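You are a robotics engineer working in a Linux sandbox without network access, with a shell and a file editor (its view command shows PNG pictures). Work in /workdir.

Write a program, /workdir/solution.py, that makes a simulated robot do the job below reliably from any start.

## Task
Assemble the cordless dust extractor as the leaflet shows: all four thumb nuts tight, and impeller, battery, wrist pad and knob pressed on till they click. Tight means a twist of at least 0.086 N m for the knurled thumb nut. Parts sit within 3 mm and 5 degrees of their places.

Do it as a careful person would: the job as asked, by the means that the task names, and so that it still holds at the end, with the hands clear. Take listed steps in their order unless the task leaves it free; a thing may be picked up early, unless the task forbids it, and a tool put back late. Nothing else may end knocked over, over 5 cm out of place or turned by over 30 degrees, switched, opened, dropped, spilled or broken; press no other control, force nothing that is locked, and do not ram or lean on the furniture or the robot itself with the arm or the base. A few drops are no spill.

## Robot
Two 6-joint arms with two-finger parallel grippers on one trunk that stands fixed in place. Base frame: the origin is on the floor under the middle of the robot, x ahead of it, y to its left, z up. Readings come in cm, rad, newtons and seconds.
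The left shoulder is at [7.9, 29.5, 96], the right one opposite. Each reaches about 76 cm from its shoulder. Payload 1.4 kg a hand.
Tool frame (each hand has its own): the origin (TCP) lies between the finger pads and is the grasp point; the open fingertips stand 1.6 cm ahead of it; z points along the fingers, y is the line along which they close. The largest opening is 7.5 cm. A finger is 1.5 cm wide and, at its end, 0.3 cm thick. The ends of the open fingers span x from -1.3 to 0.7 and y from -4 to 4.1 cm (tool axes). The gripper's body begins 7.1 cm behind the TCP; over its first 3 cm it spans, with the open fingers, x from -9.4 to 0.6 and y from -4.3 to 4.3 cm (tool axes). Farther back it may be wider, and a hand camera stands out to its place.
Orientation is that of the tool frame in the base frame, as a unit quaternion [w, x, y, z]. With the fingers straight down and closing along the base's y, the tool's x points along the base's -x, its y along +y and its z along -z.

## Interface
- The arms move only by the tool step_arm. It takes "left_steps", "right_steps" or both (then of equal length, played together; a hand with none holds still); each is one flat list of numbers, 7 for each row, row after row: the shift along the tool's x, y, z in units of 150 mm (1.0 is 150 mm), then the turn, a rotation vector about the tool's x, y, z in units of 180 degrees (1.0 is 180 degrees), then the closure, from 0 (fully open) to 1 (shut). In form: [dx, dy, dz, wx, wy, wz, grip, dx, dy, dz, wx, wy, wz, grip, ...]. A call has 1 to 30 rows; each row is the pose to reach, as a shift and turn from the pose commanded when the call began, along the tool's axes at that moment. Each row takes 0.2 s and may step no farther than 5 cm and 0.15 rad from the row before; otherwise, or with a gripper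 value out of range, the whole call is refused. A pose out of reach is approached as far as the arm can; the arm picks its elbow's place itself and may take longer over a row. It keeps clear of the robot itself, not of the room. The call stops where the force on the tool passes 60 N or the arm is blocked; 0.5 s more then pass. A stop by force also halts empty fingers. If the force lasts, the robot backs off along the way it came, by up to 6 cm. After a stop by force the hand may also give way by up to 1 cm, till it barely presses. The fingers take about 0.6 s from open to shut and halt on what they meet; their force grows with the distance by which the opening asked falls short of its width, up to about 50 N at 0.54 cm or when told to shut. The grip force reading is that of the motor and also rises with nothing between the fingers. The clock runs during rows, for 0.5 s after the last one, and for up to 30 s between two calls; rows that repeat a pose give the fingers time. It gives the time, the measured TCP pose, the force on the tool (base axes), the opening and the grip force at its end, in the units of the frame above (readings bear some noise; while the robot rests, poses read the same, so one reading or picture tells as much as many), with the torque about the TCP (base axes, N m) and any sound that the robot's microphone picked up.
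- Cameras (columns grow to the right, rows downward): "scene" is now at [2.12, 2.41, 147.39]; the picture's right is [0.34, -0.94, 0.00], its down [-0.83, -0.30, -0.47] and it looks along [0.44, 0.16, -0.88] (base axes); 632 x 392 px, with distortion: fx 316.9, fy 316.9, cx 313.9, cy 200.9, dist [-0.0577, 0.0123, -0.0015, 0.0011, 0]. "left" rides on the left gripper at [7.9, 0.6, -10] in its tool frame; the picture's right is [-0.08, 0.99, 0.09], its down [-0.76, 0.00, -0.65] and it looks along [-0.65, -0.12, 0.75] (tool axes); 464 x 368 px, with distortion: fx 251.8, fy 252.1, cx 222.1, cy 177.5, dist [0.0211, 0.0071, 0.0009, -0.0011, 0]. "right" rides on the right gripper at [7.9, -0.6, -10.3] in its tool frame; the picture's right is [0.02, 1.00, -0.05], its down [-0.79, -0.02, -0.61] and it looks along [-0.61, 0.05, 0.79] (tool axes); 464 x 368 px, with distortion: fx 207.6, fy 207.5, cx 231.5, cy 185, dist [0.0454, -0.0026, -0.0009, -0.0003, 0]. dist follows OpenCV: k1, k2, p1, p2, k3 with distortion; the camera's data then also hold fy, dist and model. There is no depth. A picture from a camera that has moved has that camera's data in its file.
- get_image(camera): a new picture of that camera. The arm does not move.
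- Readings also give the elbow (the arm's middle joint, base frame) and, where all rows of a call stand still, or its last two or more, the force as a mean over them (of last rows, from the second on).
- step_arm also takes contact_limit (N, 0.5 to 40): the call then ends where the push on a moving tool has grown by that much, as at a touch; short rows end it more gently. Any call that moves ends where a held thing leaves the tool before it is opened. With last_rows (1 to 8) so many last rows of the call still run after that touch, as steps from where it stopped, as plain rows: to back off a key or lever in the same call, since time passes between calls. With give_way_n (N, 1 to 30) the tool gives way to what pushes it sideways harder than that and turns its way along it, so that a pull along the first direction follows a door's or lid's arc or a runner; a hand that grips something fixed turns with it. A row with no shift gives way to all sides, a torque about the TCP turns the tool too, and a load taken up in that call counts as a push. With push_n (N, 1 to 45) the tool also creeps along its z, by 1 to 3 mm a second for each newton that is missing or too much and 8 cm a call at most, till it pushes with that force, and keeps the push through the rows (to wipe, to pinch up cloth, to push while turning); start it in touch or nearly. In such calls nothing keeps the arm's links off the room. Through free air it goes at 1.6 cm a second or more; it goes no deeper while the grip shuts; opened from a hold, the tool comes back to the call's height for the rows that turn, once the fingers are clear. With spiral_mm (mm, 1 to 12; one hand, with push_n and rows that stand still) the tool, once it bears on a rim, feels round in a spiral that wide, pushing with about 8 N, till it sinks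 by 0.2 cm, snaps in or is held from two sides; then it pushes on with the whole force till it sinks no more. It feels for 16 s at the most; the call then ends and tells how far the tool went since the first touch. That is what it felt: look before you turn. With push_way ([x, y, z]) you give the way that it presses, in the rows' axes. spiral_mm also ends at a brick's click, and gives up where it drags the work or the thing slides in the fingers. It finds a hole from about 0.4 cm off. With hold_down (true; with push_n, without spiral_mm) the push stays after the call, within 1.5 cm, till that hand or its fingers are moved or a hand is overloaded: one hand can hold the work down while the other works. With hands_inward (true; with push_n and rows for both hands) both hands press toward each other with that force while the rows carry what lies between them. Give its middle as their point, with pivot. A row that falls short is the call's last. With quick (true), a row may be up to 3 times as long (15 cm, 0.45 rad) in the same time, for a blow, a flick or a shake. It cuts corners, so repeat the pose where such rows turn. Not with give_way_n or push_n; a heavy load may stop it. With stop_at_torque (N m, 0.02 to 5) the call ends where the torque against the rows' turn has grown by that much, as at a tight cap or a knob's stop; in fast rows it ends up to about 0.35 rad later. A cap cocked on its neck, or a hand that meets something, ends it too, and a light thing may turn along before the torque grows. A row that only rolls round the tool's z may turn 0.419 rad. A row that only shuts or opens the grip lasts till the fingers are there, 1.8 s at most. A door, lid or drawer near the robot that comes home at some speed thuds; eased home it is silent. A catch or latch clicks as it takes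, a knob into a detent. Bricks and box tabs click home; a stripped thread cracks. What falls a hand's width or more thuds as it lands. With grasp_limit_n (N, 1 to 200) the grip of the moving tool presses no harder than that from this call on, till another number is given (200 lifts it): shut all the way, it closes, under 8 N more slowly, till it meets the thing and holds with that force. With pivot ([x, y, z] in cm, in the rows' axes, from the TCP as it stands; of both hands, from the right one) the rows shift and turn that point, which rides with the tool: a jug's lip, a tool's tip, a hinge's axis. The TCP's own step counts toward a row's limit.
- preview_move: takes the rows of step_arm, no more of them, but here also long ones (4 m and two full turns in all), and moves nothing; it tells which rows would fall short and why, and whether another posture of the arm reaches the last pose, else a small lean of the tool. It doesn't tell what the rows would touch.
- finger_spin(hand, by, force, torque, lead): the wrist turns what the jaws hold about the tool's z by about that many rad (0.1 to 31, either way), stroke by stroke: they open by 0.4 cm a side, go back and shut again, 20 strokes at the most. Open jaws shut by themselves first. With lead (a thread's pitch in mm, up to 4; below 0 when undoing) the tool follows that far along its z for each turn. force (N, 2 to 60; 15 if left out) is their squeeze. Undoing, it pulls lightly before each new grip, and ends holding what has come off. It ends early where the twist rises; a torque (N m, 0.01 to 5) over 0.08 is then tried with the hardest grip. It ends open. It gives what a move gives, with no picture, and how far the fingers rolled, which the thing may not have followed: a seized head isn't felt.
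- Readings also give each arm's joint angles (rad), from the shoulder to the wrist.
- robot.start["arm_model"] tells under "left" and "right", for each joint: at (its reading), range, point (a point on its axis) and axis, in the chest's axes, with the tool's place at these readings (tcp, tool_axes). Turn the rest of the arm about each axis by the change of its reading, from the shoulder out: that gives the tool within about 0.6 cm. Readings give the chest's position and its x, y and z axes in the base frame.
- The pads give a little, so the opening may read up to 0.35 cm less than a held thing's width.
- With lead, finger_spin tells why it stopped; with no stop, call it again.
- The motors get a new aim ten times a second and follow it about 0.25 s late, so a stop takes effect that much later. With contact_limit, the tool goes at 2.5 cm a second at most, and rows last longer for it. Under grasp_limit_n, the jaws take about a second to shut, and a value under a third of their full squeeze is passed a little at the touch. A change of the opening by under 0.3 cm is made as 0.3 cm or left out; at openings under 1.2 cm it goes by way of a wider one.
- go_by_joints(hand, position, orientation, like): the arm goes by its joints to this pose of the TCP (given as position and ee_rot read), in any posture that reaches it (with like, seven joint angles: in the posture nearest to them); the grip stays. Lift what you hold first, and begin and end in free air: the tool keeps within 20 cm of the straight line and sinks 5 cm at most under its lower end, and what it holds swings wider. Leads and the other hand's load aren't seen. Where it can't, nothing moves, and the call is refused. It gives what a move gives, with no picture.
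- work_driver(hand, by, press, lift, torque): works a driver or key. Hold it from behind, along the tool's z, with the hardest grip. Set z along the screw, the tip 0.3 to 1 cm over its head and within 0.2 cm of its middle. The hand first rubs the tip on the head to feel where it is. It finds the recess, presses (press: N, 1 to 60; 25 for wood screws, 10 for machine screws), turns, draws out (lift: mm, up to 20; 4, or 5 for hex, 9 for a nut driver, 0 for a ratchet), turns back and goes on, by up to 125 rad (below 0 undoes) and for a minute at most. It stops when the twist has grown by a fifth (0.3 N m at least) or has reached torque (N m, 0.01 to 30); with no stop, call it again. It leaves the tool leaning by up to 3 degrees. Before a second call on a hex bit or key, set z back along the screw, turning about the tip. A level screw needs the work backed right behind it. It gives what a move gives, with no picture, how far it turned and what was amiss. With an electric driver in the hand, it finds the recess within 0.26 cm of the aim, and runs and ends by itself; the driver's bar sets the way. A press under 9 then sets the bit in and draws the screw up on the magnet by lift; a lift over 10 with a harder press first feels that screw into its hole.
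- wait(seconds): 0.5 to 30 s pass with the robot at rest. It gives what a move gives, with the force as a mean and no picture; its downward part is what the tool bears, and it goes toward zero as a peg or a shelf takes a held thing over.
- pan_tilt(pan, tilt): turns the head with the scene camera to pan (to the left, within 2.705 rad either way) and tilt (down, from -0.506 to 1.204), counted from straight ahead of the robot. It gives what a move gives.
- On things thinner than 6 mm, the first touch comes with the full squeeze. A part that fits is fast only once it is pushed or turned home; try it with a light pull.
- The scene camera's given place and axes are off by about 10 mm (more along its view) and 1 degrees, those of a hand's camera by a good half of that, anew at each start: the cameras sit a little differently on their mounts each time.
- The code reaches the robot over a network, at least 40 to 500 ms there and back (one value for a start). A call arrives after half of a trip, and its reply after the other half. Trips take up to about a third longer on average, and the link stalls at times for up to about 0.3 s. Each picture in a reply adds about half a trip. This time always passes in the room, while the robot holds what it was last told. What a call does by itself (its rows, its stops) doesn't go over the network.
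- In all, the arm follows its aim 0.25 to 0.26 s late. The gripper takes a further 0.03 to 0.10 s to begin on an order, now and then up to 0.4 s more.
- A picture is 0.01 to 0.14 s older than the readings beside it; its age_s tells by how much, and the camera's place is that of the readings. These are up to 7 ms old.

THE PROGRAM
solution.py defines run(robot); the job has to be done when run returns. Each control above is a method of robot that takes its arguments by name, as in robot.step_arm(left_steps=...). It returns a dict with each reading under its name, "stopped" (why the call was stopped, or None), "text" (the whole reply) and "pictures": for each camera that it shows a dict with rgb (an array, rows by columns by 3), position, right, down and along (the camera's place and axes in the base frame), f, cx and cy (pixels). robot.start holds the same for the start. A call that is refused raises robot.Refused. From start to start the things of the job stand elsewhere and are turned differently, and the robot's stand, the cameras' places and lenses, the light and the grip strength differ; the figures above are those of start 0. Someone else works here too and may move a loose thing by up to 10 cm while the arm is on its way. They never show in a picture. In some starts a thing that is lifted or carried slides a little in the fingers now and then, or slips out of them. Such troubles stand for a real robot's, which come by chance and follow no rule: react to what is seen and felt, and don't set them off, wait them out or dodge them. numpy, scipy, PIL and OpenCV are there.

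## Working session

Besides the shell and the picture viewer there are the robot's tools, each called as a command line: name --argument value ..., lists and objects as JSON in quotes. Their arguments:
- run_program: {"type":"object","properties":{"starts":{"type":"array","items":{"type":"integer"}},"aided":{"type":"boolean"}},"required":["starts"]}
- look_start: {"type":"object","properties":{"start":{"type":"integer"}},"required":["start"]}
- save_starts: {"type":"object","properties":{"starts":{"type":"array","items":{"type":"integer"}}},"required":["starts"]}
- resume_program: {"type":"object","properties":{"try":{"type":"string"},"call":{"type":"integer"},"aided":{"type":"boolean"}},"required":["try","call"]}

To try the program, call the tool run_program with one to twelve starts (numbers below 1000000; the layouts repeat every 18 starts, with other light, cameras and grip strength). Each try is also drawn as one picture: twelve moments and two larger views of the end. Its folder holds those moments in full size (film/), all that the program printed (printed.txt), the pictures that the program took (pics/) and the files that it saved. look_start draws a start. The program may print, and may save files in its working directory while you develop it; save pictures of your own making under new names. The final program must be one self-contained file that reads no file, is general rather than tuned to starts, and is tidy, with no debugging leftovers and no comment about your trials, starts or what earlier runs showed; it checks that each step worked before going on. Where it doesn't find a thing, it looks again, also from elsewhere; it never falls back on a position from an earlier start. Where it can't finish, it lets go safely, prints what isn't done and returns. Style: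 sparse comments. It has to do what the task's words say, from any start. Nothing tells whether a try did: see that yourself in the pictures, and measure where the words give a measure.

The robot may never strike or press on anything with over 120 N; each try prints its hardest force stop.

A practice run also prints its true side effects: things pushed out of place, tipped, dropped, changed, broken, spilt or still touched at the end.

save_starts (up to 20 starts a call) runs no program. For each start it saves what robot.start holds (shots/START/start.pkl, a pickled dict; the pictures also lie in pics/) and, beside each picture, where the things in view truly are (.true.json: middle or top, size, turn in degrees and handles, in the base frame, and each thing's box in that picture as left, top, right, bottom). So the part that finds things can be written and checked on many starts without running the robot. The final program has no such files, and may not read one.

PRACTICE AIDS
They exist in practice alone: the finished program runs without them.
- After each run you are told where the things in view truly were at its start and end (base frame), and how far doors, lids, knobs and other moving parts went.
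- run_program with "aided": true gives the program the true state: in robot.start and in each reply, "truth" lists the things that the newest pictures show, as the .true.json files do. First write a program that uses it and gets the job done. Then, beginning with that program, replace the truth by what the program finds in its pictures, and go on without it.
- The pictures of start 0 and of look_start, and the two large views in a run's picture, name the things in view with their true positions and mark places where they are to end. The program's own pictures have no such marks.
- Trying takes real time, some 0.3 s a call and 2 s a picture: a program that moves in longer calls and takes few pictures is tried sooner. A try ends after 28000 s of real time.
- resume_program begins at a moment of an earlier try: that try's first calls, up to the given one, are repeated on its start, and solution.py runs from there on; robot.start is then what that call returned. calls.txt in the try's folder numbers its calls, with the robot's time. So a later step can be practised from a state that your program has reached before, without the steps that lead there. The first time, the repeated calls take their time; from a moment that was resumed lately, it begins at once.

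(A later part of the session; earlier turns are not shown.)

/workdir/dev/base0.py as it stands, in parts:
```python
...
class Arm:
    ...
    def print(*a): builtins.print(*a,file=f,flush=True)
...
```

View /workdir/v/b.png

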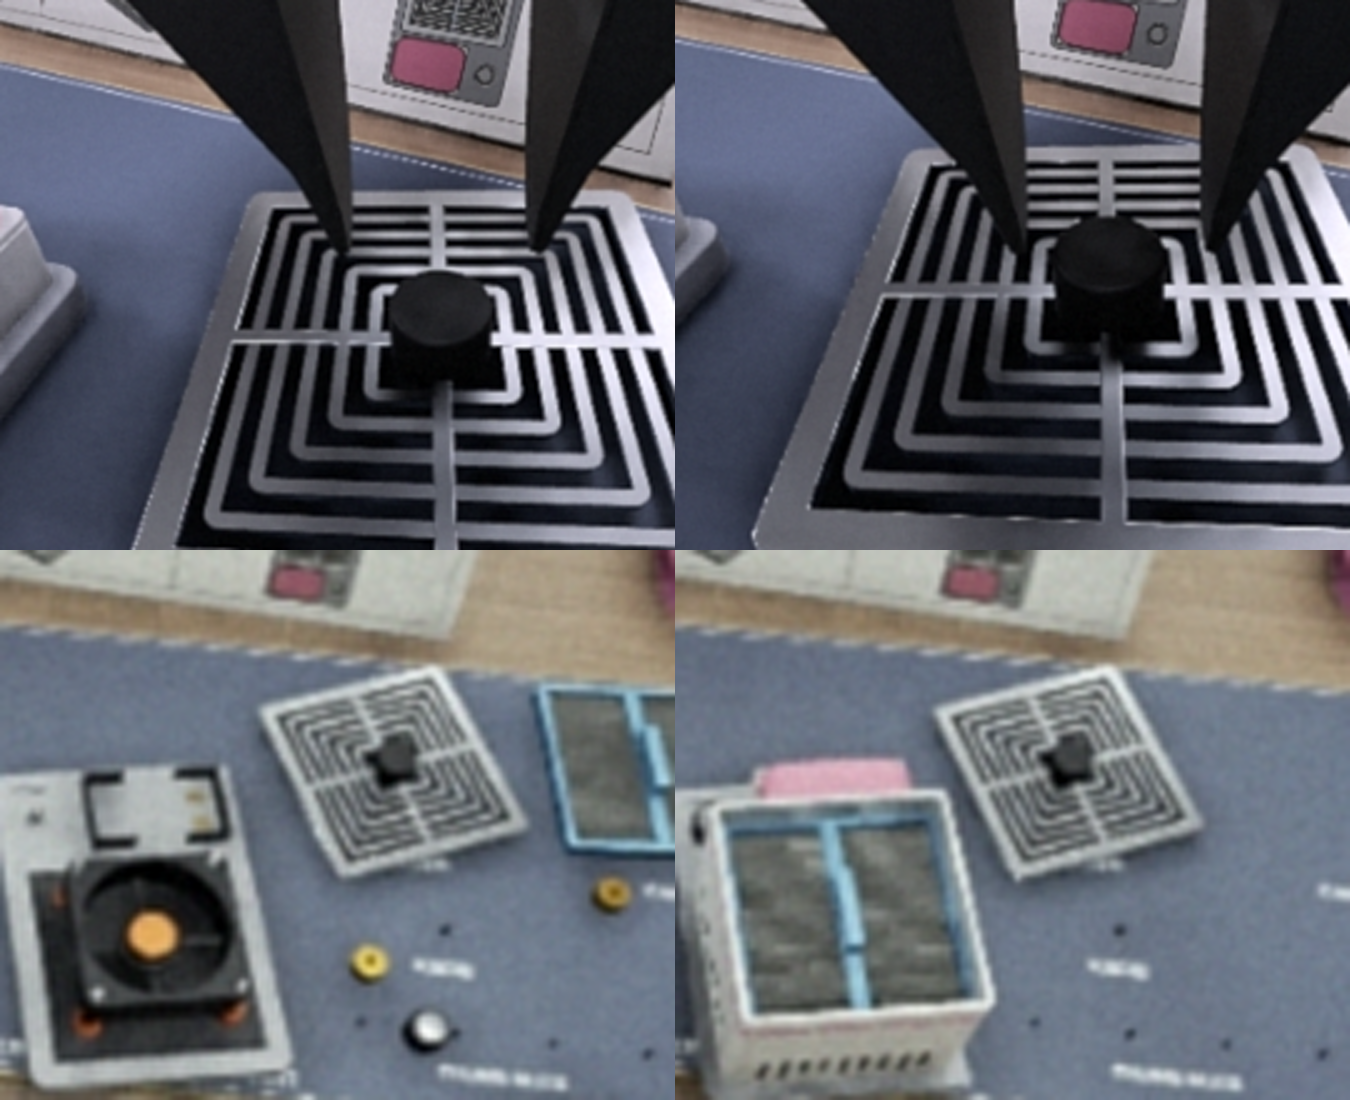

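```bash
cd /workdir && sed -n 105,260p src/h_hands.py; sed -n 97,160p src/c_parts.py; sed -n 170,190p src/c_parts.py; grep -n "TIPS =" src/*; for r in 045_start148 045_start166 045_start184 046_start184 047_start184; do echo $r $(wc -l < runs/$r/calls.txt) $(head -1 runs/$r/calls.txt) $(stat -c %y runs/$r/solution.py runs/$r/calls.txt); done
```

```text
        # A grazing view tells little about how far off the part is.
        ray, back = T[:3, 3] - fit.eye, gap(thing.T, T)[:3]
        weighted = ray * [1, 1, 10]
        thing.T = shift(*ray * (weighted @ back) / (weighted @ ray)) @ T if abs(back[2]) < 0.45 else T

    def sight_large(self, view, thing):
        kind, others, prior = thing.kind, self.in_the_way(view, thing.middle, thing), spread(1, 0.4, 4, 6)
        fit = search(view, kind.shape, [thing.T], prior, others, 18, 2, (5, 3, 2))
        if fit and fit.share < 0.7:
            guesses = [thing.T @ spin(turn * DEG) for turn in range(-14, 15, 7)]
            fit = max(fit, search(view, kind.shape, guesses, prior, others, 45, 5) or fit, key=merit)
        fit = fit and refine(view, kind.shape, fit, prior, others)
        say("  loose", view.n, kind.name, fit and (round(float(fit.share), 2), int(fit.count), showgap(gap(fit.T, thing.T)))); dev_fit(view, kind, fit)  #dev
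        if not fit or fit.share < 0.55:
            self.miss(thing)
        doubt, rest = min(((gap(T, fit.T) @ spread(9, 0.25, 1.3, 90) @ gap(T, fit.T), T)
                           for T in resting(kind, fit.T, fit.eye, self.board.T, 0.5)), key=lambda pair: pair[0])
        thing.T = Fit(view, kind.shape, rest, spread(1, 0.02, 0.3, 5), others, (4, 2, 2)).T if doubt < 9 else fit.T
        say("    rest", doubt, showgap(gap(thing.T, rest)))  #dev

    def sight_held(self, view, thing):
        """Finds how the thing sits in the fingers."""
        kind, T, others = thing.kind, view.tool @ thing.grip, [view.fingers]
        shape = damper_shape(np.clip(view.width, 0.6, 1.4), thing.grip[1, :3]) if kind is DAMPER else kind.shape
        prior = spread(0.5, 0.01, 0.2, 0.1) if kind.small else spread(0.5, 0.04, 1, 2)
        fit = Fit(view, shape, T, prior, others, (6, 4, 2, 2))
        if kind.small and fit.share < 0.7:
            other = max(fit, search(view, shape, [T], prior, others, 20) or fit, key=merit)
            fit = other if other.share > max(fit.share + 0.15, 0.7) else fit
        elif not kind.small and fit.share < 0.85:
            prior = spread(0.5, 0.4, 5, 5)
            guesses = [view.tool @ nudge(thing.grip, np.r_[0, 0, 0, 0, turn * DEG, 0]) for turn in (0, -8, 8)]
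            other = max(fit, search(view, shape, guesses, prior, others, 20) or fit, key=merit)
            other = refine(view, shape, other, prior, others, T)
            fit = other if other.share > fit.share + 0.05 else fit
        say("  held", view.n, kind.name, fit.share, fit.count, showgap(gap(inv(view.tool) @ fit.T, thing.grip))); dev_fit(view, kind, fit)  #dev
        if fit.share < (0.28 if norm(gap(fit.T, T)[:3]) < 0.22 else 0.45):
            raise Trouble(f"the {kind.name} has shifted in the fingers")
        thing.T, thing.grip = fit.T, inv(view.tool) @ fit.T

    def line_up(self, arm, sight, point, tolerance):
        """Hovers so that a dip lands a tool point as at the pose that sight gives; gives that pose."""
        spare = 0.0
        for attempt in range(9):
            goal = sight()
            miss, height = arm.landing(goal, point)[0], arm.height(goal, point)
            askew = abs(miss[3:]).max() > (1.5 + 0.2 * attempt) * DEG
            say("  line_up", showgap(miss), "height", height, "elbow", arm.q[2])  #dev
            if (0.25 if arm.held else -0.2) < height < 1.4 and norm(miss[:2]) < tolerance * (1.3 + 0.25 * attempt) and not askew:
                return goal
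            spare += 0.2 * (height < 0.25)
            if not 0.25 < height < 1.4 or norm(miss[:2]) > 0.6 or askew:
                arm.hover(goal, point, spare)
            arm.trim(goal, point, tolerance)
        raise Trouble("the hand does not come to rest over its aim")

    def holds(self, thing, T, rise=None, ways=None, skip=None):
        """The least strain and its tool pose on a thing at T, by (arm, pitch, hold): to take it, or to put it there from rise."""
        kind, options = thing.kind, {}
        boxes = {arm: self.obstacles(arm, thing, skip) for arm in self.arms}
        if ways is None:
            ways = itertools.product(self.arms, PITCHES, [hold for hold in kind.holds if not hold.lift])
        for arm, pitch, hold in ways:
            least, outward = np.inf, (T[:3, 3] - shoulder(arm.side)) * [1, 1, 0] @ T[:3, :3]
            opening = hold.letting_go if rise else hold.opening
            for tool in sorted(kind.turns @ hold.pose(kind.floor, pitch), key=lambda tool: tool[:3, 0] @ outward):
                strain = self.strain(arm, T @ tool, opening, boxes[arm], rise or kind.headroom, limit=least)
                if strain < least:
                    slant = (pitch / DEG - 10) ** 2 / 1200 + bool(rise) * max(abs(pitch / DEG - 5) - 25, 0) / 3
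                    least, options[arm, pitch, hold] = strain, (strain + hold.cost + slant, tool)
        return options

    def any_holds(self, thing, skip=None):
        return self.holds(thing, thing.T, None, itertools.product(self.arms, PITCHES, thing.kind.holds), skip)

    @staticmethod
    def carry(takes, puts):
        """The easiest (strain, arm, hold, tool pose) that suits both ends of a carry."""
        return min(((takes[key][0] + puts[key][0], key[0], key[2], takes[key][1]) for key in takes if key in puts),
                   key=lambda plan: plan[0], default=(np.inf, None, None, None))

    def grasp(self, arm, thing, hold, tool, sight):
        """Shuts the fingers on a thing whose pose sight mends from a view; tool is their pose on it.
        Tells whether they got all the way down."""
        kind, thing.hold = thing.kind, hold
        say("PICK", kind.name, arm.hand, show(thing.T), "pitch", np.arccos(-(thing.T @ tool)[2, 2]) / DEG, hold.cost); DEV["tag"] = "pick " + kind.name  #dev
        self.travel(arm, above(thing.T @ tool, kind.headroom), hold.opening)
        # Beside the board the last bit goes straight down, as a dip's arc would meet the board's edge.
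        ledge = self.level + 0.05 - apply(thing.T @ tool, finger_points(hold.opening))[:, 2].min()
        ledge, looks = ledge * (ledge > 0.3), itertools.count()

        def aim():
            before = thing.T
            sight(self.look(arm))
            if not kind.small and thing.seat is None:
                thing.T = nudge(before, gap(thing.T, before) / max(next(looks), 1))
            q = arm.cal.joints(thing.T @ tool)
            if q is None or self.clearance(arm, q, hold.opening, self.obstacles(arm, thing), True) < -0.1:
                raise Trouble(f"the {kind.name} needs another hold")
            return shift(z=ledge) @ thing.T @ tool

        goal = self.line_up(arm, aim, TIPS, 0.05 + (0.04 if kind.small else 0.07) * hold.slack)
        if ledge:
            arm.dip(goal, TIPS)
            goal = shift(z=-ledge) @ goal
            arm.glide(shift(z=0.1) @ goal, pace=0.25)
            say("  ledge", ledge, showgap(gap(arm.tool, goal)))  #dev
        grounded = not kind.floor + hold.lift
        arm.dip(goal, TIPS, 3 * grounded)
        say("  dipped", showgap(gap(arm.tool, goal)))  #dev
        landed = arm.tool
        short = grounded * (landed[2, 3] - goal[2, 3])
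        if short < 0.4:
            thing.T = slide_to(thing.T, thing.T[2, 3] + min(short, 0.2), (landed @ arm.cal.mount)[:3, 3])
        arm.grip(0, kind.squeeze)
        say("  gripped", arm.width, arm.reply[arm.hand + "_grasp_force"], showgap(gap(arm.tool, landed)))  #dev
        if not thing.fills(arm.width):
            if kind in (DAMPER, NUT, KNOB):
                self.lose(thing, thing.middle)
            raise Trouble(f"the fingers missed the {kind.name}")
        thing.grip = inv(landed) @ thing.T
        thing.grip[1, 3] -= (thing.grip @ tool)[1, 3]
        return short < 0.4

    def pick(self, arm, thing, hold, tool):
        sight = self.sight_small if thing.kind.small else self.sight_large
        sound = self.grasp(arm, thing, hold, tool, lambda view: sight(view, thing))
        arm.held, arm.took_at = thing, arm.tool
        arm.rise(thing.kind.headroom)
        return sound

    @staticmethod
    def release(arm):
        thing = arm.held
        thing.T = arm.tool @ thing.grip
        arm.grip(thing.hold.letting_go)
        arm.held = thing.grip = None

    def turned_to_suit(self, arm, T, rise):
        """Of the poses that are alike to T for the held thing, the turn that is easiest on the arm."""
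        thing, boxes = arm.held, self.obstacles(arm)
        strains = [self.strain(arm, T @ turn @ inv(thing.grip), thing.hold.letting_go, boxes, rise, 0.4) for turn in thing.kind.turns]
        if min(strains) == np.inf:
            raise Trouble(f"the {thing.kind.name} cannot be put there as it is held")
        return thing.kind.turns[np.argmin(strains)]

    def set_down(self, arm, goal):
        """Lands the tool at goal and lets go."""
        rise = arm.held.kind.headroom
        say("SET DOWN", arm.held.kind.name, show(goal @ arm.held.grip)); DEV["tag"] = "set down"  #dev
        self.travel(arm, shift(z=rise) @ goal)
        arm.glide(shift(z=0.8) @ goal, pace=1.0)
        arm.dip(goal, TIPS, 3)
        self.release(arm)
        arm.rise(rise)

@dataclasses.dataclass(frozen=True)
class Hold:
    """The fingers come down with slack to spare, their tips at (x, y) and facing yaw, and close across width.
    One that stays lift above the usual height is a makeshift, only good for moving a thing out of a corner."""
    width: float
    x: float = 0.0
    y: float = 0.0
    yaw: float = 0.0
    slack: float = 1.4
    cost: float = 0.0
    lift: float = 0.0
    lean: float = 0.0
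    give: float = 0.0

    @property
    def opening(self):
        return self.width + self.slack

    @property
    def letting_go(self):
        return self.width + min(self.slack, 0.8)

    def pose(self, floor, pitch):
        height = floor + self.lift + abs(np.sin(self.lean)) * self.opening / 2
        return pose(rot_z(self.yaw) @ rot([self.lean, 0, 0]), (self.x, self.y, height)) @ grip_pose(np.zeros(3), 0, pitch)


@dataclasses.dataclass(eq=False)
class Kind:
    """size: half length, half width, height, corner radius. fold: how many ways round it fits.
    floor: how high the fingertips hold it. give: how much narrower it may read in the grip."""
    name: str
    shape: list
    size: tuple
    holds: tuple = ()
    fold: int = 24
    floor: float = 0.0
    squeeze: float = 30.0
    give: float = 0.35
    boxes: tuple = ()
    count: int = 1
    weight: float = 0.0

    @property
    def small(self):
        return self.size[0] < 2

    @property
    def headroom(self):
        return self.size[2] - self.floor + 1.5

    def turns(self):
        return np.array([spin(2 * np.pi * k / self.fold) for k in range(self.fold)])


def round_holds(width):
    awkward = ((0, 0, 0.35), (-0.4, 0, 0.35), (0, 0, 0.5), (-0.4, 0, 0.5), (-0.65, 0, 0.45),
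               (-0.3, 0.2, 0.2), (-0.2, 0.4, 0.05), (0, 0.55, 0.01), (0, 0.7, 0.01))
    makeshifts = (Hold(width, x, 0.3 * lean, slack=0.7, cost=6 * lift + 9 * abs(lean) + abs(x + 0.3), lift=lift, lean=lean)
                  for x, slant, lift in awkward for lean in {slant, -slant})
    return Hold(width), Hold(width, slack=0.7, cost=1), Hold(width, -0.4, slack=0.8, cost=2), *makeshifts


SPOT = Kind("spot", [], (0, 0, 1, 0), tuple(Hold(0, slack=0.3, cost=3 * abs(lean), lean=lean) for lean in np.arange(-3, 4) * 0.28))
DAMPER = Kind("damper", damper_shape(), (0.7, 0.7, 1, 0.7), round_holds(1.4), squeeze=13, give=0.8, count=4)
NUT = Kind("thumb nut", nut_shape(), (0.88, 0.88, 1.3, 0.88), round_holds(1.75), squeeze=20, count=4)
KNOB = Kind("knob", [turned([(1.09, 0), (1.08, 1.36), (0.96, 1.48)], "dark"), spot(0.76, 1.48, "light", n=32)],
            (1.1, 1.1, 1.5, 1.1), round_holds(2.15))
FRAME = Kind("fan frame", frame_shape(), (4, 4, 2.5, 0.5), hub_holds(2.36), 4, floor=0.45, squeeze=40, weight=0.35)
IMPELLER = Kind("impeller", impeller_shape(), (3.6, 3.6, 3.2, 3.6), (Hold(2.0),), floor=2.1, squeeze=45,
                boxes=(((0, 0), (3.6, 3.6, 1.7, 3.6)), ((0, 0), (1.3, 1.3, 3.2, 1.3))))
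BATTERY = Kind("battery", battery_shape(), (3.45, 1.85, 1.9, 0.5),
               (Hold(3.7), Hold(3.7, slack=0.7, cost=1), Hold(6.85, yaw=np.pi / 2, slack=0.65, cost=2)), 2, floor=0.6, weight=0.4)
PAD = Kind("wrist pad", pad_shape(), (4.15, 2.55, 3.5, 0.4), (Hold(5.1), Hold(5.1, slack=0.7, cost=1)), 2, floor=0.9)
HOOD = Kind("hood", hood_shape(), (5.8, 5.8, 8.4, 0.5),
            tuple(Hold(0.3, x, y) for x in (0, -2.5) for y in (5.65, -5.65)), 4, floor=6.7, squeeze=45, weight=0.8,
            boxes=tuple((at, (*half, 8.4, 0)) for half, at in four_sides(5.65, 5.8, 0.15)))
FILTER = Kind("filter", filter_shape(), (5.4, 5.4, 2.2, 0.3),
              (Hold(0.8, yaw=np.pi / 2), Hold(4.0, slack=1, cost=2),
               *(Hold(0.8, yaw=np.pi / 2, slack=1.1, cost=12 * abs(lean), lift=-0.1, lean=lean) for lean in (-0.35, -0.2, 0.2, 0.35))),
              2, floor=1.1, boxes=(((0, 0), (5.4, 5.4, 0.9, 0.3)), ((0, 0), (0.4, 2, 2.2, 0))))
GRILLE = Kind("grille", grille_shape(), (5.8, 5.8, 2.1, 0.5), hub_holds(2.3), 4, floor=0.9,
              boxes=(((0, 0), (5.8, 5.8, 0.75, 0.5)), ((0, 0), (1.2, 1.2, 2.1, 1.2))))
PEGS = [(-3.3, -17.5), *((-9.8, 12.8 + 4.57 * k) for k in range(4)), *((-9.4, -12.65 - 5.03 * k) for k in range(4))]
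src/f_room.py:3:TIPS = np.array([0, 0, 1.4])
045_start148 580 1 2.8 s step_arm 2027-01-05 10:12:02.880151653 +0000 1970-01-01 00:00:00.000000000 +0000
045_start166 678 1 3.3 s step_arm 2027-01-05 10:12:02.199705419 +0000 1970-01-01 00:00:00.000000000 +0000
045_start184 801 1 2.8 s step_arm 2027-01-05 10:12:02.063306235 +0000 1970-01-01 00:00:00.000000000 +0000
046_start184 1080 1 2.8 s step_arm 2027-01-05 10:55:09.600803811 +0000 1970-01-01 00:00:00.000000000 +0000
047_start184 660 1 2.8 s step_arm 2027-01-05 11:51:18.252513036 +0000 1970-01-01 00:00:00.000000000 +0000
```

```bash
cd /workdir && for r in runs/048_* runs/044_*; do echo $r; grep -v get_image $r/calls.txt | awk '{t=$2; printf "%s:%s:%.1f\n", $1, substr($4,1,4), t-p; p=t}' | tail -26 | tr '\n' ' '; echo; done; cat runs/048_start188/pics/1105_right.json | head -c 900
```

```text
runs/048_start180
1202:step:1.4 1204:step:5.5 1206:step:2.3 1208:step:1.9 1209:step:2.0 1210:step:1.4 1211:step:4.9 1213:step:2.2 1214:step:1.9 1215:step:1.2 1216:step:1.6 1217:step:1.6 1218:step:1.6 1219:step:1.7 1220:step:1.6 1221:step:1.6 1223:step:2.5 1224:step:1.6 1225:step:1.7 1227:step:1.8 1228:step:1.4 1229:step:2.0 1230:step:1.3 1231:step:1.2 1232:step:1.4 1234:step:5.3 
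runs/048_start181
1040:step:1.3 1041:step:1.5 1043:step:6.2 1045:step:2.5 1046:step:1.6 1048:step:1.8 1049:step:1.9 1050:step:1.7 1052:step:2.0 1053:step:2.0 1054:step:1.5 1055:step:5.3 1057:step:1.8 1058:step:1.7 1059:step:1.5 1061:step:2.0 1062:step:1.7 1063:step:1.7 1064:step:1.8 1066:step:2.3 1067:step:1.4 1068:step:2.1 1069:step:1.5 1070:step:1.3 1071:step:1.4 1073:step:6.6 
runs/048_start183
1173:step:2.2 1174:step:1.8 1176:step:2.2 1177:step:1.6 1178:step:1.5 1179:step:1.3 1180:step:1.6 1182:step:6.5 1184:step:2.1 1186:step:2.2 1187:step:1.7 1189:step:2.1 1190:step:2.2 1191:step:1.5 1192:step:5.3 1194:step:2.2 1195:step:1.7 1196:step:1.6 1198:step:2.2 1200:step:2.3 1201:step:1.6 1202:step:2.2 1203:step:1.6 1204:step:1.3 1205:step:1.6 1207:step:7.6 
runs/048_start186
1256:step:1.9 1258:step:2.0 1260:step:1.9 1261:step:1.2 1262:step:1.9 1263:step:1.3 1264:step:1.4 1266:step:5.8 1268:step:1.9 1270:step:1.9 1271:step:2.1 1272:step:1.4 1273:step:5.0 1275:step:1.7 1276:step:1.7 1277:step:1.4 1279:step:1.9 1280:step:1.7 1281:step:1.7 1283:step:1.9 1284:step:1.6 1285:step:2.3 1286:step:1.4 1287:step:1.3 1288:step:1.4 1290:step:7.5 
runs/048_start187
1082:step:1.7 1083:step:1.7 1084:step:1.7 1085:step:1.6 1087:step:2.0 1088:step:1.5 1089:step:1.9 1090:step:1.3 1091:step:1.5 1093:step:6.2 1095:step:2.1 1097:step:2.0 1098:step:2.3 1099:step:1.5 1100:step:4.1 1102:step:3.2 1104:step:2.0 1105:step:1.5 1107:step:2.0 1109:step:2.1 1110:step:1.7 1111:step:2.0 1112:step:1.5 1113:step:1.3 1114:step:1.5 1116:step:4.9 
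runs/048_start188
1040:step:2.1 1041:step:2.6 1042:step:1.0 1043:step:1.3 1044:step:1.6 1045:go_b:0.9 1046:step:3.1 1049:go_b:4.7 1050:step:3.1 1052:step:1.9 1054:step:1.9 1055:step:2.0 1056:step:1.5 1057:step:5.4 1059:step:1.8 1060:step:1.6 1061:step:1.5 1063:step:2.3 1064:step:1.7 1066:step:2.1 1067:step:1.7 1068:step:2.2 1069:step:1.5 1070:step:1.3 1071:step:1.4 1073:step:4.8 
runs/048_start189
1120:step:1.3 1121:step:1.5 1123:step:6.2 1125:step:1.8 1126:step:1.7 1127:step:1.7 1129:step:2.0 1130:step:1.7 1132:step:2.0 1133:step:2.1 1134:step:1.5 1135:step:5.8 1137:step:3.5 1139:step:2.7 1140:step:1.7 1142:step:2.5 1143:step:1.8 1144:step:1.7 1146:step:2.1 1148:step:2.0 1149:step:1.4 1150:step:2.1 1151:step:1.7 1152:step:1.3 1153:step:1.5 1155:step:6.3 
runs/048_start193
1031:step:1.6 1032:step:1.2 1033:step:1.4 1035:step:4.0 1036:go_b:0.8 1037:step:3.8 1039:step:1.7 1041:step:1.8 1042:step:2.0 1043:step:1.5 1044:step:4.9 1046:step:2.2 1047:step:1.3 1048:step:1.6 1049:step:1.6 1050:step:1.6 1052:step:1.8 1053:step:1.6 1054:step:1.6 1056:step:1.8 1057:step:1.4 1058:step:2.2 1059:step:1.3 1060:step:1.2 1061:step:1.4 1063:step:5.9 
runs/048_start200
1269:step:4.7 1271:step:1.9 1272:step:1.7 1273:step:5.4 1274:step:1.7 1275:step:4.5 1277:go_b:5.3 1278:step:4.8 1280:step:2.1 1282:step:2.1 1283:step:2.1 1284:step:1.5 1285:step:4.9 1287:step:1.7 1288:step:1.7 1289:step:1.3 1290:step:1.8 1292:step:2.6 1293:step:1.7 1295:step:2.1 1296:step:1.7 1297:step:2.1 1298:step:1.6 1299:step:1.3 1300:step:1.6 1302:step:6.9 
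runs/048_start202
1322:step:1.7 1323:step:1.7 1324:step:1.7 1326:step:2.1 1327:step:1.6 1328:step:1.9 1329:step:1.3 1330:step:1.8 1332:step:6.4 1334:step:2.1 1336:step:2.2 1337:step:2.1 1338:step:1.6 1339:step:6.1 1341:step:2.3 1343:step:2.1 1344:step:1.3 1345:step:1.8 1346:step:1.8 1348:step:2.2 1349:step:1.7 1350:step:2.0 1351:step:1.5 1352:step:1.4 1353:step:1.5 1355:step:7.1 
runs/044_start172
1127:step:1.5 1128:step:1.7 1129:step:1.2 1130:step:1.5 1132:step:5.4 1134:step:1.5 1135:step:1.7 1137:step:1.9 1138:step:2.0 1139:step:1.5 1140:step:5.2 1142:step:1.5 1143:step:1.9 1144:step:1.2 1145:step:1.7 1146:step:1.6 1148:step:1.9 1149:step:1.7 1150:step:1.6 1152:step:1.9 1153:step:1.8 1154:step:2.3 1155:step:1.5 1156:step:1.3 1157:step:1.5 1159:step:6.6 
runs/044_start173
961:step:1.7 962:step:1.7 964:step:1.9 965:step:1.7 967:step:2.0 968:step:1.5 969:step:1.6 970:step:1.3 971:step:1.7 973:step:6.0 975:step:2.0 976:step:1.6 978:step:2.0 980:step:2.0 981:step:2.1 982:step:1.4 983:step:4.7 985:step:1.9 986:step:1.3 988:step:2.0 989:step:1.7 990:step:2.0 991:step:1.6 992:step:1.2 993:step:1.6 995:step:6.4 
runs/044_start174
1013:step:1.8 1014:step:1.5 1015:step:1.8 1017:step:6.4 1019:step:2.7 1021:step:2.8 1022:step:1.9 1024:step:2.7 1025:step:2.4 1026:step:1.7 1027:step:4.5 1029:step:3.3 1030:step:1.5 1031:step:2.0 1032:step:2.0 1034:step:2.9 1035:step:2.0 1036:step:2.0 1037:step:1.9 1039:step:3.0 1040:step:1.9 1041:step:2.6 1042:step:1.8 1043:step:1.5 1044:step:1.8 1046:step:6.7 
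runs/044_start175
1055:step:4.1 1056:go_b:0.9 1057:step:3.7 1059:step:1.6 1060:step:1.7 1062:step:1.4 1063:step:1.7 1065:step:2.1 1066:step:1.7 1067:step:1.7 1069:step:2.4 1070:step:2.0 1071:step:1.4 1072:step:5.0 1074:step:2.2 1075:step:1.4 1076:step:1.7 1078:step:2.0 1079:step:1.6 1081:step:1.9 1082:step:1.7 1083:step:2.0 1084:step:1.4 1085:step:1.3 1086:step:1.5 1088:step:6.3 
runs/044_start176
1084:step:1.2 1085:step:1.4 1087:step:5.8 1089:step:1.6 1090:step:1.6 1092:step:1.5 1093:step:1.6 1095:step:2.3 1096:step:2.0 1097:step:1.4 1098:step:4.9 1100:step:2.0 1101:step:1.2 1102:step:1.6 1103:step:1.6 1104:step:1.6 1105:step:1.5 1106:step:1.6 1107:step:1.6 1109:step:1.8 1110:step:1.6 1111:step:2.0 1112:step:1.3 1113:step:1.2 1114:step:1.6 1116:step:6.4 
runs/044_start177
1066:step:1.2 1067:step:1.4 1069:step:5.3 1071:step:3.9 1073:step:8.8 1074:step:1.2 1075:step:4.8 1077:go_b:1.7 1078:step:5.1 1080:step:2.2 1082:step:2.2 1083:step:2.0 1084:step:1.3 1085:step:1.4 1087:step:1.3 1088:step:1.7 1089:step:1.4 1090:step:1.6 1091:step:1.7 1093:step:1.8 1094:step:1.5 1095:step:1.9 1096:step:1.3 1097:step:1.2 1098:step:1.4 1100:step:5.6 
runs/044_start178
1145:step:1.7 1146:step:1.4 1147:step:1.7 1149:step:6.6 1151:step:1.9 1152:step:1.8 1154:step:2.3 1155:step:1.6 1156:step:1.8 1158:step:2.3 1159:step:2.2 1160:step:1.6 1161:step:5.9 1163:step:5.1 1165:step:1.9 1166:step:1.8 1167:step:1.6 1168:step:1.8 1169:step:1.9 1171:step:2.2 1172:step:1.7 1173:step:2.2 1174:step:1.6 1175:step:1.5 1176:step:1.6 1178:step:6.4 
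runs/044_start182
1311:step:1.3 1312:step:5.1 1314:go_b:1.7 1315:step:4.3 1317:step:3.0 1319:step:2.6 1320:step:2.0 1321:step:1.6 1322:step:1.3 1324:step:2.2 1325:step:1.9 1326:step:1.5 1328:step:2.5 1329:step:1.7 1330:step:1.7 1332:step:2.5 1333:step:1.7 1334:step:1.7 1335:step:1.7 1337:step:2.6 1338:step:1.5 1339:step:1.9 1340:step:1.5 1341:step:1.3 1342:step:1.5 1344:step:6.0 
runs/044_start184
989:step:5.1 990:step:1.2 991:step:5.7 992:step:1.6 993:step:2.0 994:step:5.1 995:step:1.2 996:step:5.9 998:step:1.6 999:step:2.0 1000:step:5.1 1001:step:1.2 1002:step:5.9 1004:step:1.7 1005:step:1.9 1006:step:1.6 1007:step:1.5 1008:step:1.2 1009:step:2.4 1011:step:1.6 1013:step:1.7 1014:step:1.6 1015:step:1.5 1016:step:1.1 1017:step:1.6 1018:step:5.8 
runs/044_start185
1078:step:1.6 1080:step:1.9 1081:step:1.6 1083:step:1.9 1084:step:1.6 1085:step:1.7 1086:step:1.2 1087:step:1.5 1089:step:5.4 1091:step:1.5 1092:step:1.6 1094:step:1.9 1096:step:1.9 1097:step:2.0 1098:step:1.4 1099:step:3.9 1101:step:3.4 1103:step:1.9 1104:step:1.2 1106:step:1.9 1107:step:1.7 1108:step:1.8 1109:step:1.4 1110:step:1.3 1111:step:1.4 1113:step:5.6 
{"position": [37.8, -33.8, 86.62], "right": [-0.3637, 0.93, 0.0531], "down": [0.5733, 0.1785, 0.7997], "along": [0.7342, 0.3213, -0.5981], "f": 264.9, "cx": 218.1, "cy": 191.0, "fy": 264.5, "dist": [-0.0256, 0.004, -0.0022, -0.0, 0], "model": "radial", "age_s": 0.028}
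```

```bash
cd /workdir && cmp solution.py snaps/final_048.py && cat > solution.py <<'E'
def run(robot):
    print(robot.start["text"][:1800])
    print("STOPPED", robot.start["stopped"])
    for c in ("left", "right", "scene"):
        robot.get_image(camera=c)
E
cp solution.py dev/probe.py; dev/pics 048_start188 194 239 4
```

```text
(no output)
```

resume_program --try "048_start188" --call 192

```text
start 188: the program ran to its end; ended at 333 s after 3 calls; force stops 1, the hardest at 219 N; side effects: none; picture: runs/049_start188/film.png
truly, at the start (base frame, cm): extractor chassis middle [37.8, -15.0, 78.6], turned 94.0 degrees; rubber damper middle [42.1, 20.7, 76.1], turned 150.0 degrees; rubber damper middle [43.7, 14.3, 76.1], turned -5.0 degrees; rubber damper middle [33.0, -2.7, 76.1], turned 123.0 degrees; rubber damper middle [31.7, 6.0, 76.1], turned 138.0 degrees; fan frame middle [53.7, 1.0, 76.9], turned -91.0 degrees; extractor hood middle [56.7, 22.2, 79.7], turned -148.0 degrees; pleated filter middle [47.4, -45.2, 76.7], turned 87.0 degrees; top grille middle [47.4, -30.5, 76.7], turned -74.0 degrees; fan impeller middle [43.2, 1.6, 77.2], turned 112.0 degrees; knurled thumb nut middle [35.1, -27.2, 76.3], turned -92.0 degrees; knurled thumb nut middle [36.7, -51.2, 76.3], turned 44.0 degrees; knurled thumb nut middle [39.2, -41.2, 76.3], turned -34.0 degrees; knurled thumb nut middle [23.4, -46.5, 75.4], turned 29.0 degrees; battery pack middle [28.6, 14.0, 75.7], turned -81.0 degrees; wrist pad middle [24.1, -35.2, 77.0], turned 89.0 degrees
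truly, at the end (base frame, cm): extractor chassis middle [37.8, -15.0, 78.6], turned 94.0 degrees; rubber damper middle [31.3, -11.8, 78.0], turned 99.0 degrees; rubber damper middle [38.5, -11.4, 78.0], turned -64.0 degrees; rubber damper middle [31.9, -19.1, 78.0], turned 69.0 degrees; fan frame middle [35.2, -15.1, 79.8], turned -176.0 degrees; extractor hood middle [56.7, 22.2, 79.7], turned -148.0 degrees; pleated filter middle [47.4, -45.2, 76.7], turned 87.0 degrees; top grille middle [47.4, -30.5, 76.7], turned -74.0 degrees; fan impeller middle [43.2, 1.6, 77.2], turned 112.0 degrees; knurled thumb nut middle [35.1, -27.2, 76.3], turned -92.0 degrees; knurled thumb nut middle [36.7, -51.2, 76.3], turned 44.0 degrees; knurled thumb nut middle [39.2, -41.2, 76.3], turned -34.0 degrees; knurled thumb nut middle [23.4, -46.5, 75.4], turned 29.0 degrees; battery pack middle [28.6, 14.0, 75.7], turned -81.0 degrees; wrist pad middle [24.1, -35.2, 77.0], turned 89.0 degrees; speed knob middle [31.4, -29.7, 76.4], turned 94.0 degrees
clock: 332.5
left_position: [35.57, -16.52, 82.55]
left_ee_rot: [0.234, 0.667, 0.682, -0.187]
left_wrist_force: [-0.8, 0.1, -1.9]
left_wrist_torque: [0.01, -0.05, 0.03]
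left_grip_width: 0.59
left_grasp_force: 0.1
left_joint angles: [0.962, 0.857, 0.0, 1.288, 0.445, 1.302, -0.51]
left_elbow: [18.6, 11.99, 113.3]
right_position: [25.37, -47.71, 97.82]
right_ee_rot: [0.026, 0.282, 0.959, -0.024]
right_wrist_force: [0.6, -1.2, 1.4]
right_wrist_torque: [0.03, 0.0, 0.0]
right_grip_width: 1.59
right_grasp_force: 0.0
right_joint angles: [-0.705, 0.066, 0.0, 1.756, 1.253, 1.593, -0.134]
right_elbow: [8.9, -32.4, 122.31]
left joints allow a turn about the tool's z of: [1.571, -2.618]
chest position: [-0.0, 0.01, 96.0]
chest axes: [[1.0, 0.0, 0.0], [0.0, 1.0, 0.0], [0.0, 0.0, 1.0]]
head pan, tilt: [0.002, 1.098]
stops so far: 1, the hardest at 219 N
stopped in row 6 (left hand): the force on the tool passed its limit at 219 N (the readings are from after the stop); the commanded pose is now the measured one
STOPPED stopped in row 6 (left hand): the force on the tool passed its limit at 219 N (the readings are from after the stop); the commanded pose is now the measured one
```

```bash
cd /workdir && cp snaps/final_048.py solution.py
```

```text
(no output)
```

View /workdir/v/a.png

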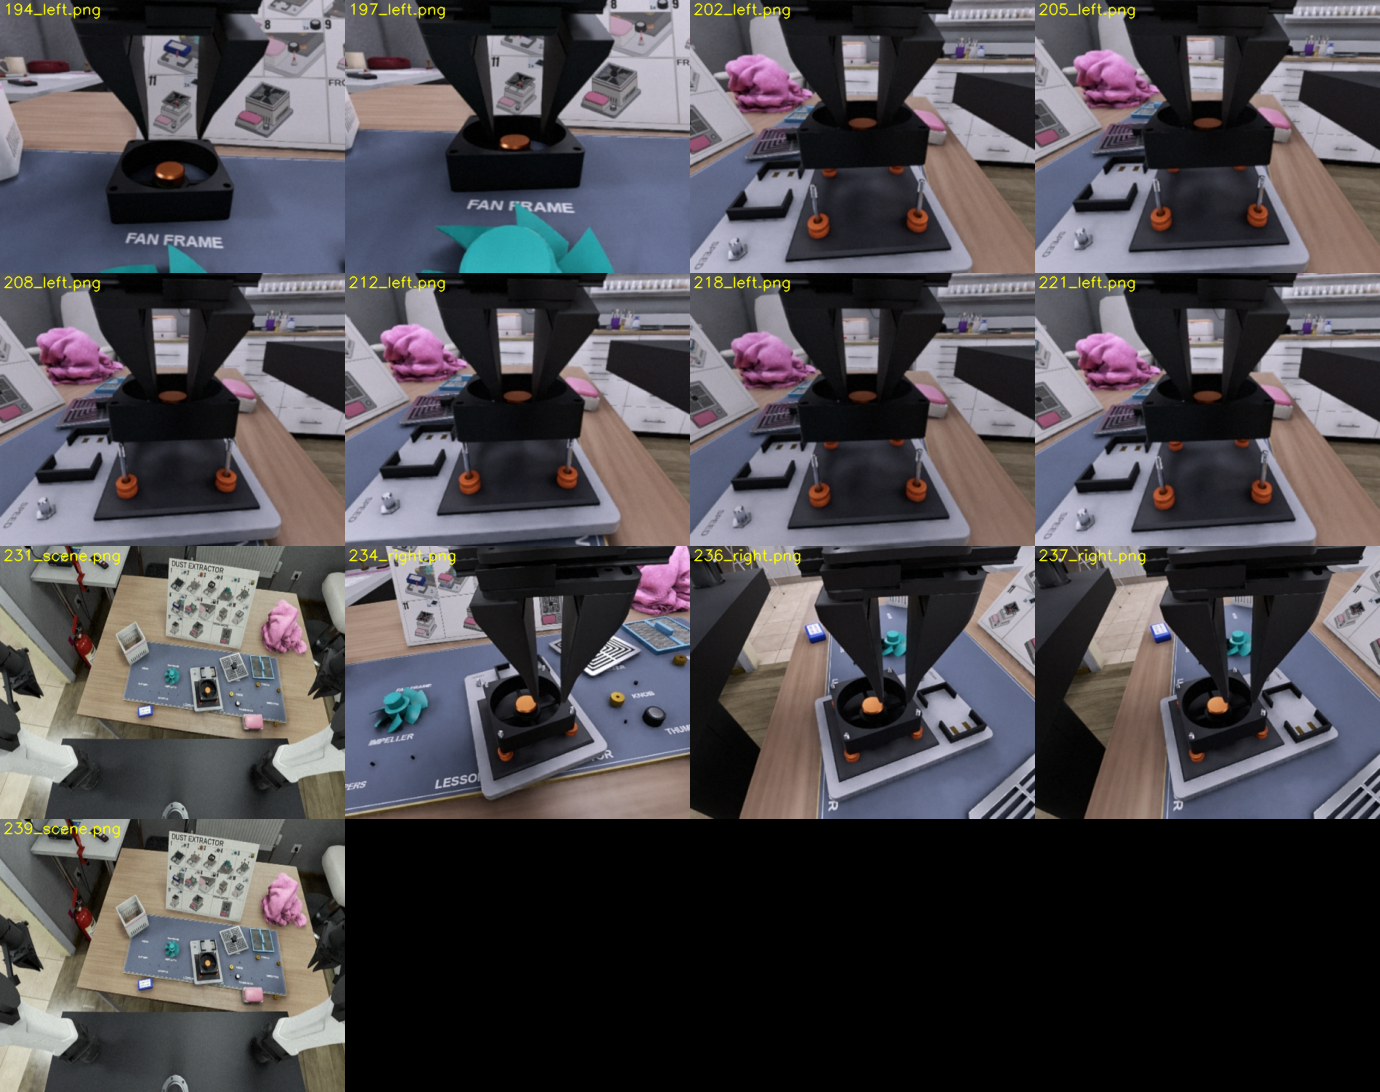

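```bash
cd /workdir && cat > solution.py <<'E'
import numpy as np
from scipy.spatial.transform import Rotation as R


def brief(tag, r):
    print(tag, r["clock"], r["left_position"], r["left_wrist_force"], r["left_wrist_torque"], r["left_grip_width"], r["left_grasp_force"], r["left_joint angles"], r["stopped"], r.get("heard"))


def run(robot):
    r = robot.start
    brief("start", r)
    w, x, y, z = r["left_ee_rot"]
    down = R.from_quat([x, y, z, w]).as_matrix().T @ [0, 0, -1]
    rows = [v for d in (0.4, 0.8, 1.1, 1.3, 1.4, 1.45) for v in (*(down * d / 15), 0, 0, 0, 1)]
    brief("lower", robot.step_arm(left_steps=[float(v) for v in rows]))
    robot.get_image(camera="left")
E
cp solution.py dev/probe2.py; python3 -c "
import cv2,glob
f=sorted(glob.glob('/workdir/runs/049_start188/pics/*left.png'),key=lambda s:int(s.split('/')[-1].split('_')[0]));print(f[-3:])
a=[cv2.resize(cv2.imread(x)[::-1,::-1][80:368,90:380],None,fx=2.3,fy=2.3,interpolation=cv2.INTER_CUBIC) for x in ('/workdir/runs/048_start188/pics/221_left.png',f[-1])]
import numpy as np
cv2.imwrite('/workdir/v/b.png',(255*(np.hstack(a)/255)**0.6).astype('uint8'))"; grep -n -A4 "def hub_holds" src/c_parts.py; grep -n -A16 "def frame_shape" src/c_parts.py; grep -n "PITCHES =" src/*
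```

```text
['/workdir/runs/049_start188/pics/226_left.png']
161:def hub_holds(width):
162-    return tuple(Hold(width, yaw=k * 15 * DEG) for k in range(6))
163-
164-
165-CHASSIS = Kind("chassis", chassis_shape(), (6.7, 9.2, 6, 0.8), fold=1, boxes=(
37:def frame_shape():
38-    shape = [block(4.05, 4.05, 0, 2.5, "dark", corner=0.48, marking=True, step=0.25), drum(1.57, 0, 0.3),
39-             spot(3.81, 2.5, "mirror", n=64, step=0.4), spot(3.81, 0.01, "light", n=64, step=0.4),
40-             turned([(1.18, 0.75), (1.18, 1.56), (1.09, 1.65)], "orange")]
41-    for k in range(16):
42-        u = ring(1, 0, n=16)[[k - 1, k], :2]
43-        wall = np.vstack([u * 3.88, u * np.minimum(4 / abs(u).max(1), 5.4)[:, None]])
44-        shape.append(Solid([(*xy, z) for xy in wall for z in (0, 2.48)], step=3))
45-    return shape + [spot(0.24, 2.5, "dark", at) for at in HOLES]
46-
47-
48-def impeller_shape():
49-    blade = [(1.6, -0.58, 0.45), (1.6, 0.285, 1.63), *np.linspace((3.6, -0.3, 0.07), (3.6, 0.415, 1.6), 4)]
50-    blade = [(r * np.cos(a), r * np.sin(a), z + d) for r, a, z in blade for d in (-0.04, 0.04)]
51-    return [turned([(1.6, 0), (1.6, 1.74), (1.35, 1.94)], "teal"), drum(0.99, 1.94, 3.15, "teal", n=16),
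52-            *(Solid(apply(spin(k * 2 * np.pi / 7), blade), "teal", step=0.25) for k in range(7))]
53-
src/f_room.py:5:PITCHES = np.arange(-35, 41, 5) * DEG
```

resume_program --try "048_start188" --call 191

```text
start 188: the program ran to its end; ended at 333 s after 2 calls; force stops 0; side effects: extractor fan is still touched; picture: runs/050_start188/film.png
truly, at the start (base frame, cm): extractor chassis middle [37.8, -15.0, 78.6], turned 94.0 degrees; rubber damper middle [42.1, 20.7, 76.1], turned 150.0 degrees; rubber damper middle [43.7, 14.3, 76.1], turned -5.0 degrees; rubber damper middle [33.0, -2.7, 76.1], turned 123.0 degrees; rubber damper middle [31.7, 6.0, 76.1], turned 138.0 degrees; fan frame middle [53.7, 1.0, 76.9], turned -91.0 degrees; extractor hood middle [56.7, 22.2, 79.7], turned -148.0 degrees; pleated filter middle [47.4, -45.2, 76.7], turned 87.0 degrees; top grille middle [47.4, -30.5, 76.7], turned -74.0 degrees; fan impeller middle [43.2, 1.6, 77.2], turned 112.0 degrees; knurled thumb nut middle [35.1, -27.2, 76.3], turned -92.0 degrees; knurled thumb nut middle [36.7, -51.2, 76.3], turned 44.0 degrees; knurled thumb nut middle [39.2, -41.2, 76.3], turned -34.0 degrees; knurled thumb nut middle [23.4, -46.5, 75.4], turned 29.0 degrees; battery pack middle [28.6, 14.0, 75.7], turned -81.0 degrees; wrist pad middle [24.1, -35.2, 77.0], turned 89.0 degrees
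truly, at the end (base frame, cm): extractor chassis middle [37.8, -15.0, 78.6], turned 94.0 degrees; rubber damper middle [31.3, -11.8, 78.0], turned 99.0 degrees; rubber damper middle [38.5, -11.3, 78.0], turned -36.0 degrees; fan frame middle [35.1, -15.1, 79.9], turned -176.0 degrees; extractor hood middle [56.7, 22.2, 79.7], turned -148.0 degrees; pleated filter middle [47.4, -45.2, 76.7], turned 87.0 degrees; top grille middle [47.4, -30.5, 76.7], turned -74.0 degrees; fan impeller middle [43.2, 1.6, 77.2], turned 112.0 degrees; knurled thumb nut middle [35.1, -27.2, 76.3], turned -92.0 degrees; knurled thumb nut middle [36.7, -51.2, 76.3], turned 44.0 degrees; knurled thumb nut middle [39.2, -41.2, 76.3], turned -34.0 degrees; knurled thumb nut middle [23.4, -46.5, 75.4], turned 29.0 degrees; battery pack middle [28.6, 14.0, 75.7], turned -81.0 degrees; wrist pad middle [24.1, -35.2, 77.0], turned 89.0 degrees; speed knob middle [31.4, -29.7, 76.4], turned 94.0 degrees; extractor lesson board middle [43.0, -15.0, 75.5], turned -97.0 degrees
start 330.4 [34.94, -14.82, 82.56] [1.2, -1.4, 1.6] [0.0, 0.04, -0.02] 2.32 35.6 [0.963, 0.845, 0.0, 1.281, 0.541, 1.335, -0.513] None None
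lower 332.2 [34.97, -14.82, 81.28] [0.5, -0.6, 3.0] [-0.02, 0.04, -0.04] 2.32 35.5 [0.963, 0.864, 0.0, 1.297, 0.506, 1.337, -0.513] None None
```

```bash
cd /workdir && cp snaps/final_048.py solution.py
```

```text
(no output)
```

View /workdir/v/b.png

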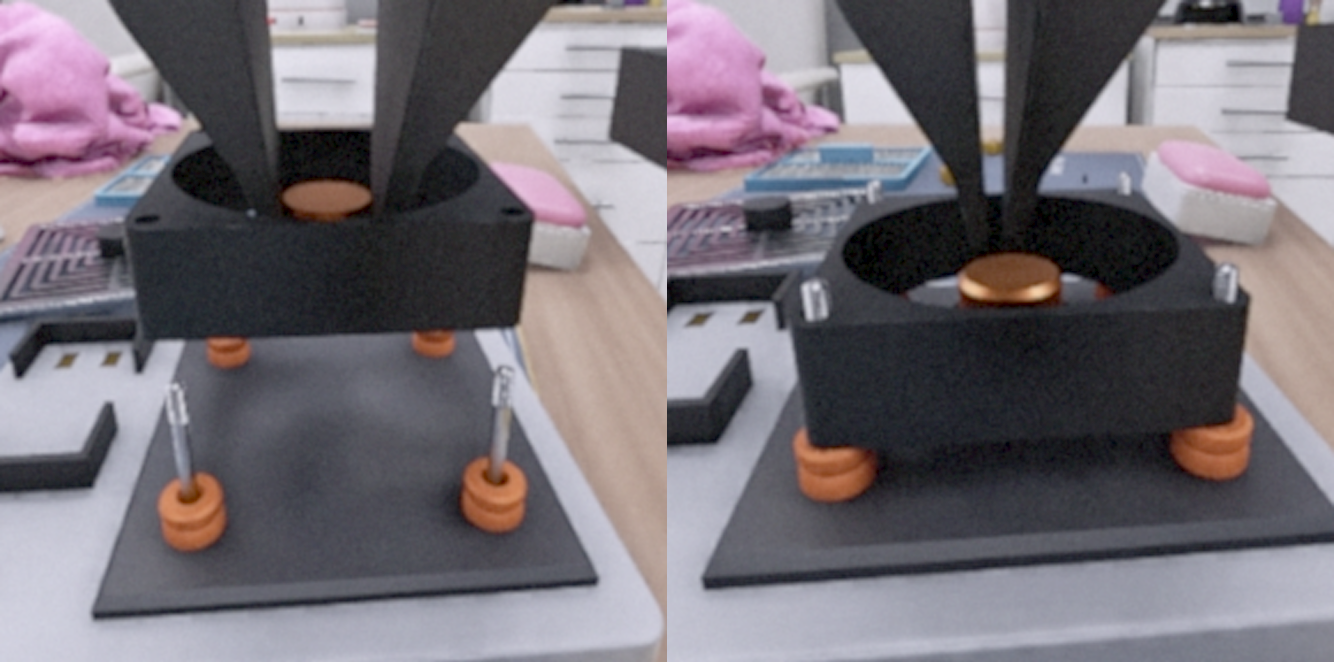

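```bash
cd /workdir && cat > solution.py <<'E'
import numpy as np
from scipy.spatial.transform import Rotation as R


def brief(tag, r):
    print(tag, r["clock"], r["left_position"], r["left_wrist_force"], r["left_wrist_torque"], r["left_grip_width"], r["left_grasp_force"], r["left_joint angles"], r["stopped"], r.get("heard"))
    return r


def run(robot):
    r = robot.start
    brief("start", r)
    w, x, y, z = r["left_ee_rot"]
    down = R.from_quat([x, y, z, w]).as_matrix().T @ [0, 0, -1]

    def go(tag, depths):
        return brief(tag, robot.step_arm(left_steps=[float(v) for d in depths for v in (*(down * d / 15), 0, 0, 0, 1)]))

    for depth in (1.7, 2.0, 2.4):
        r = go(f"lower {depth}", depth * np.array([0.25, 0.5, 0.75, 0.9, 0.975, 1]))
        if r["stopped"]:
            break
        go("up", -np.linspace(0, depth + 2.6, 6)[1:])
        go("back", np.linspace(0, 2.6, 5)[1:])
    robot.get_image(camera="left")
E
cp solution.py dev/probe3.py
```

```text
(no output)
```

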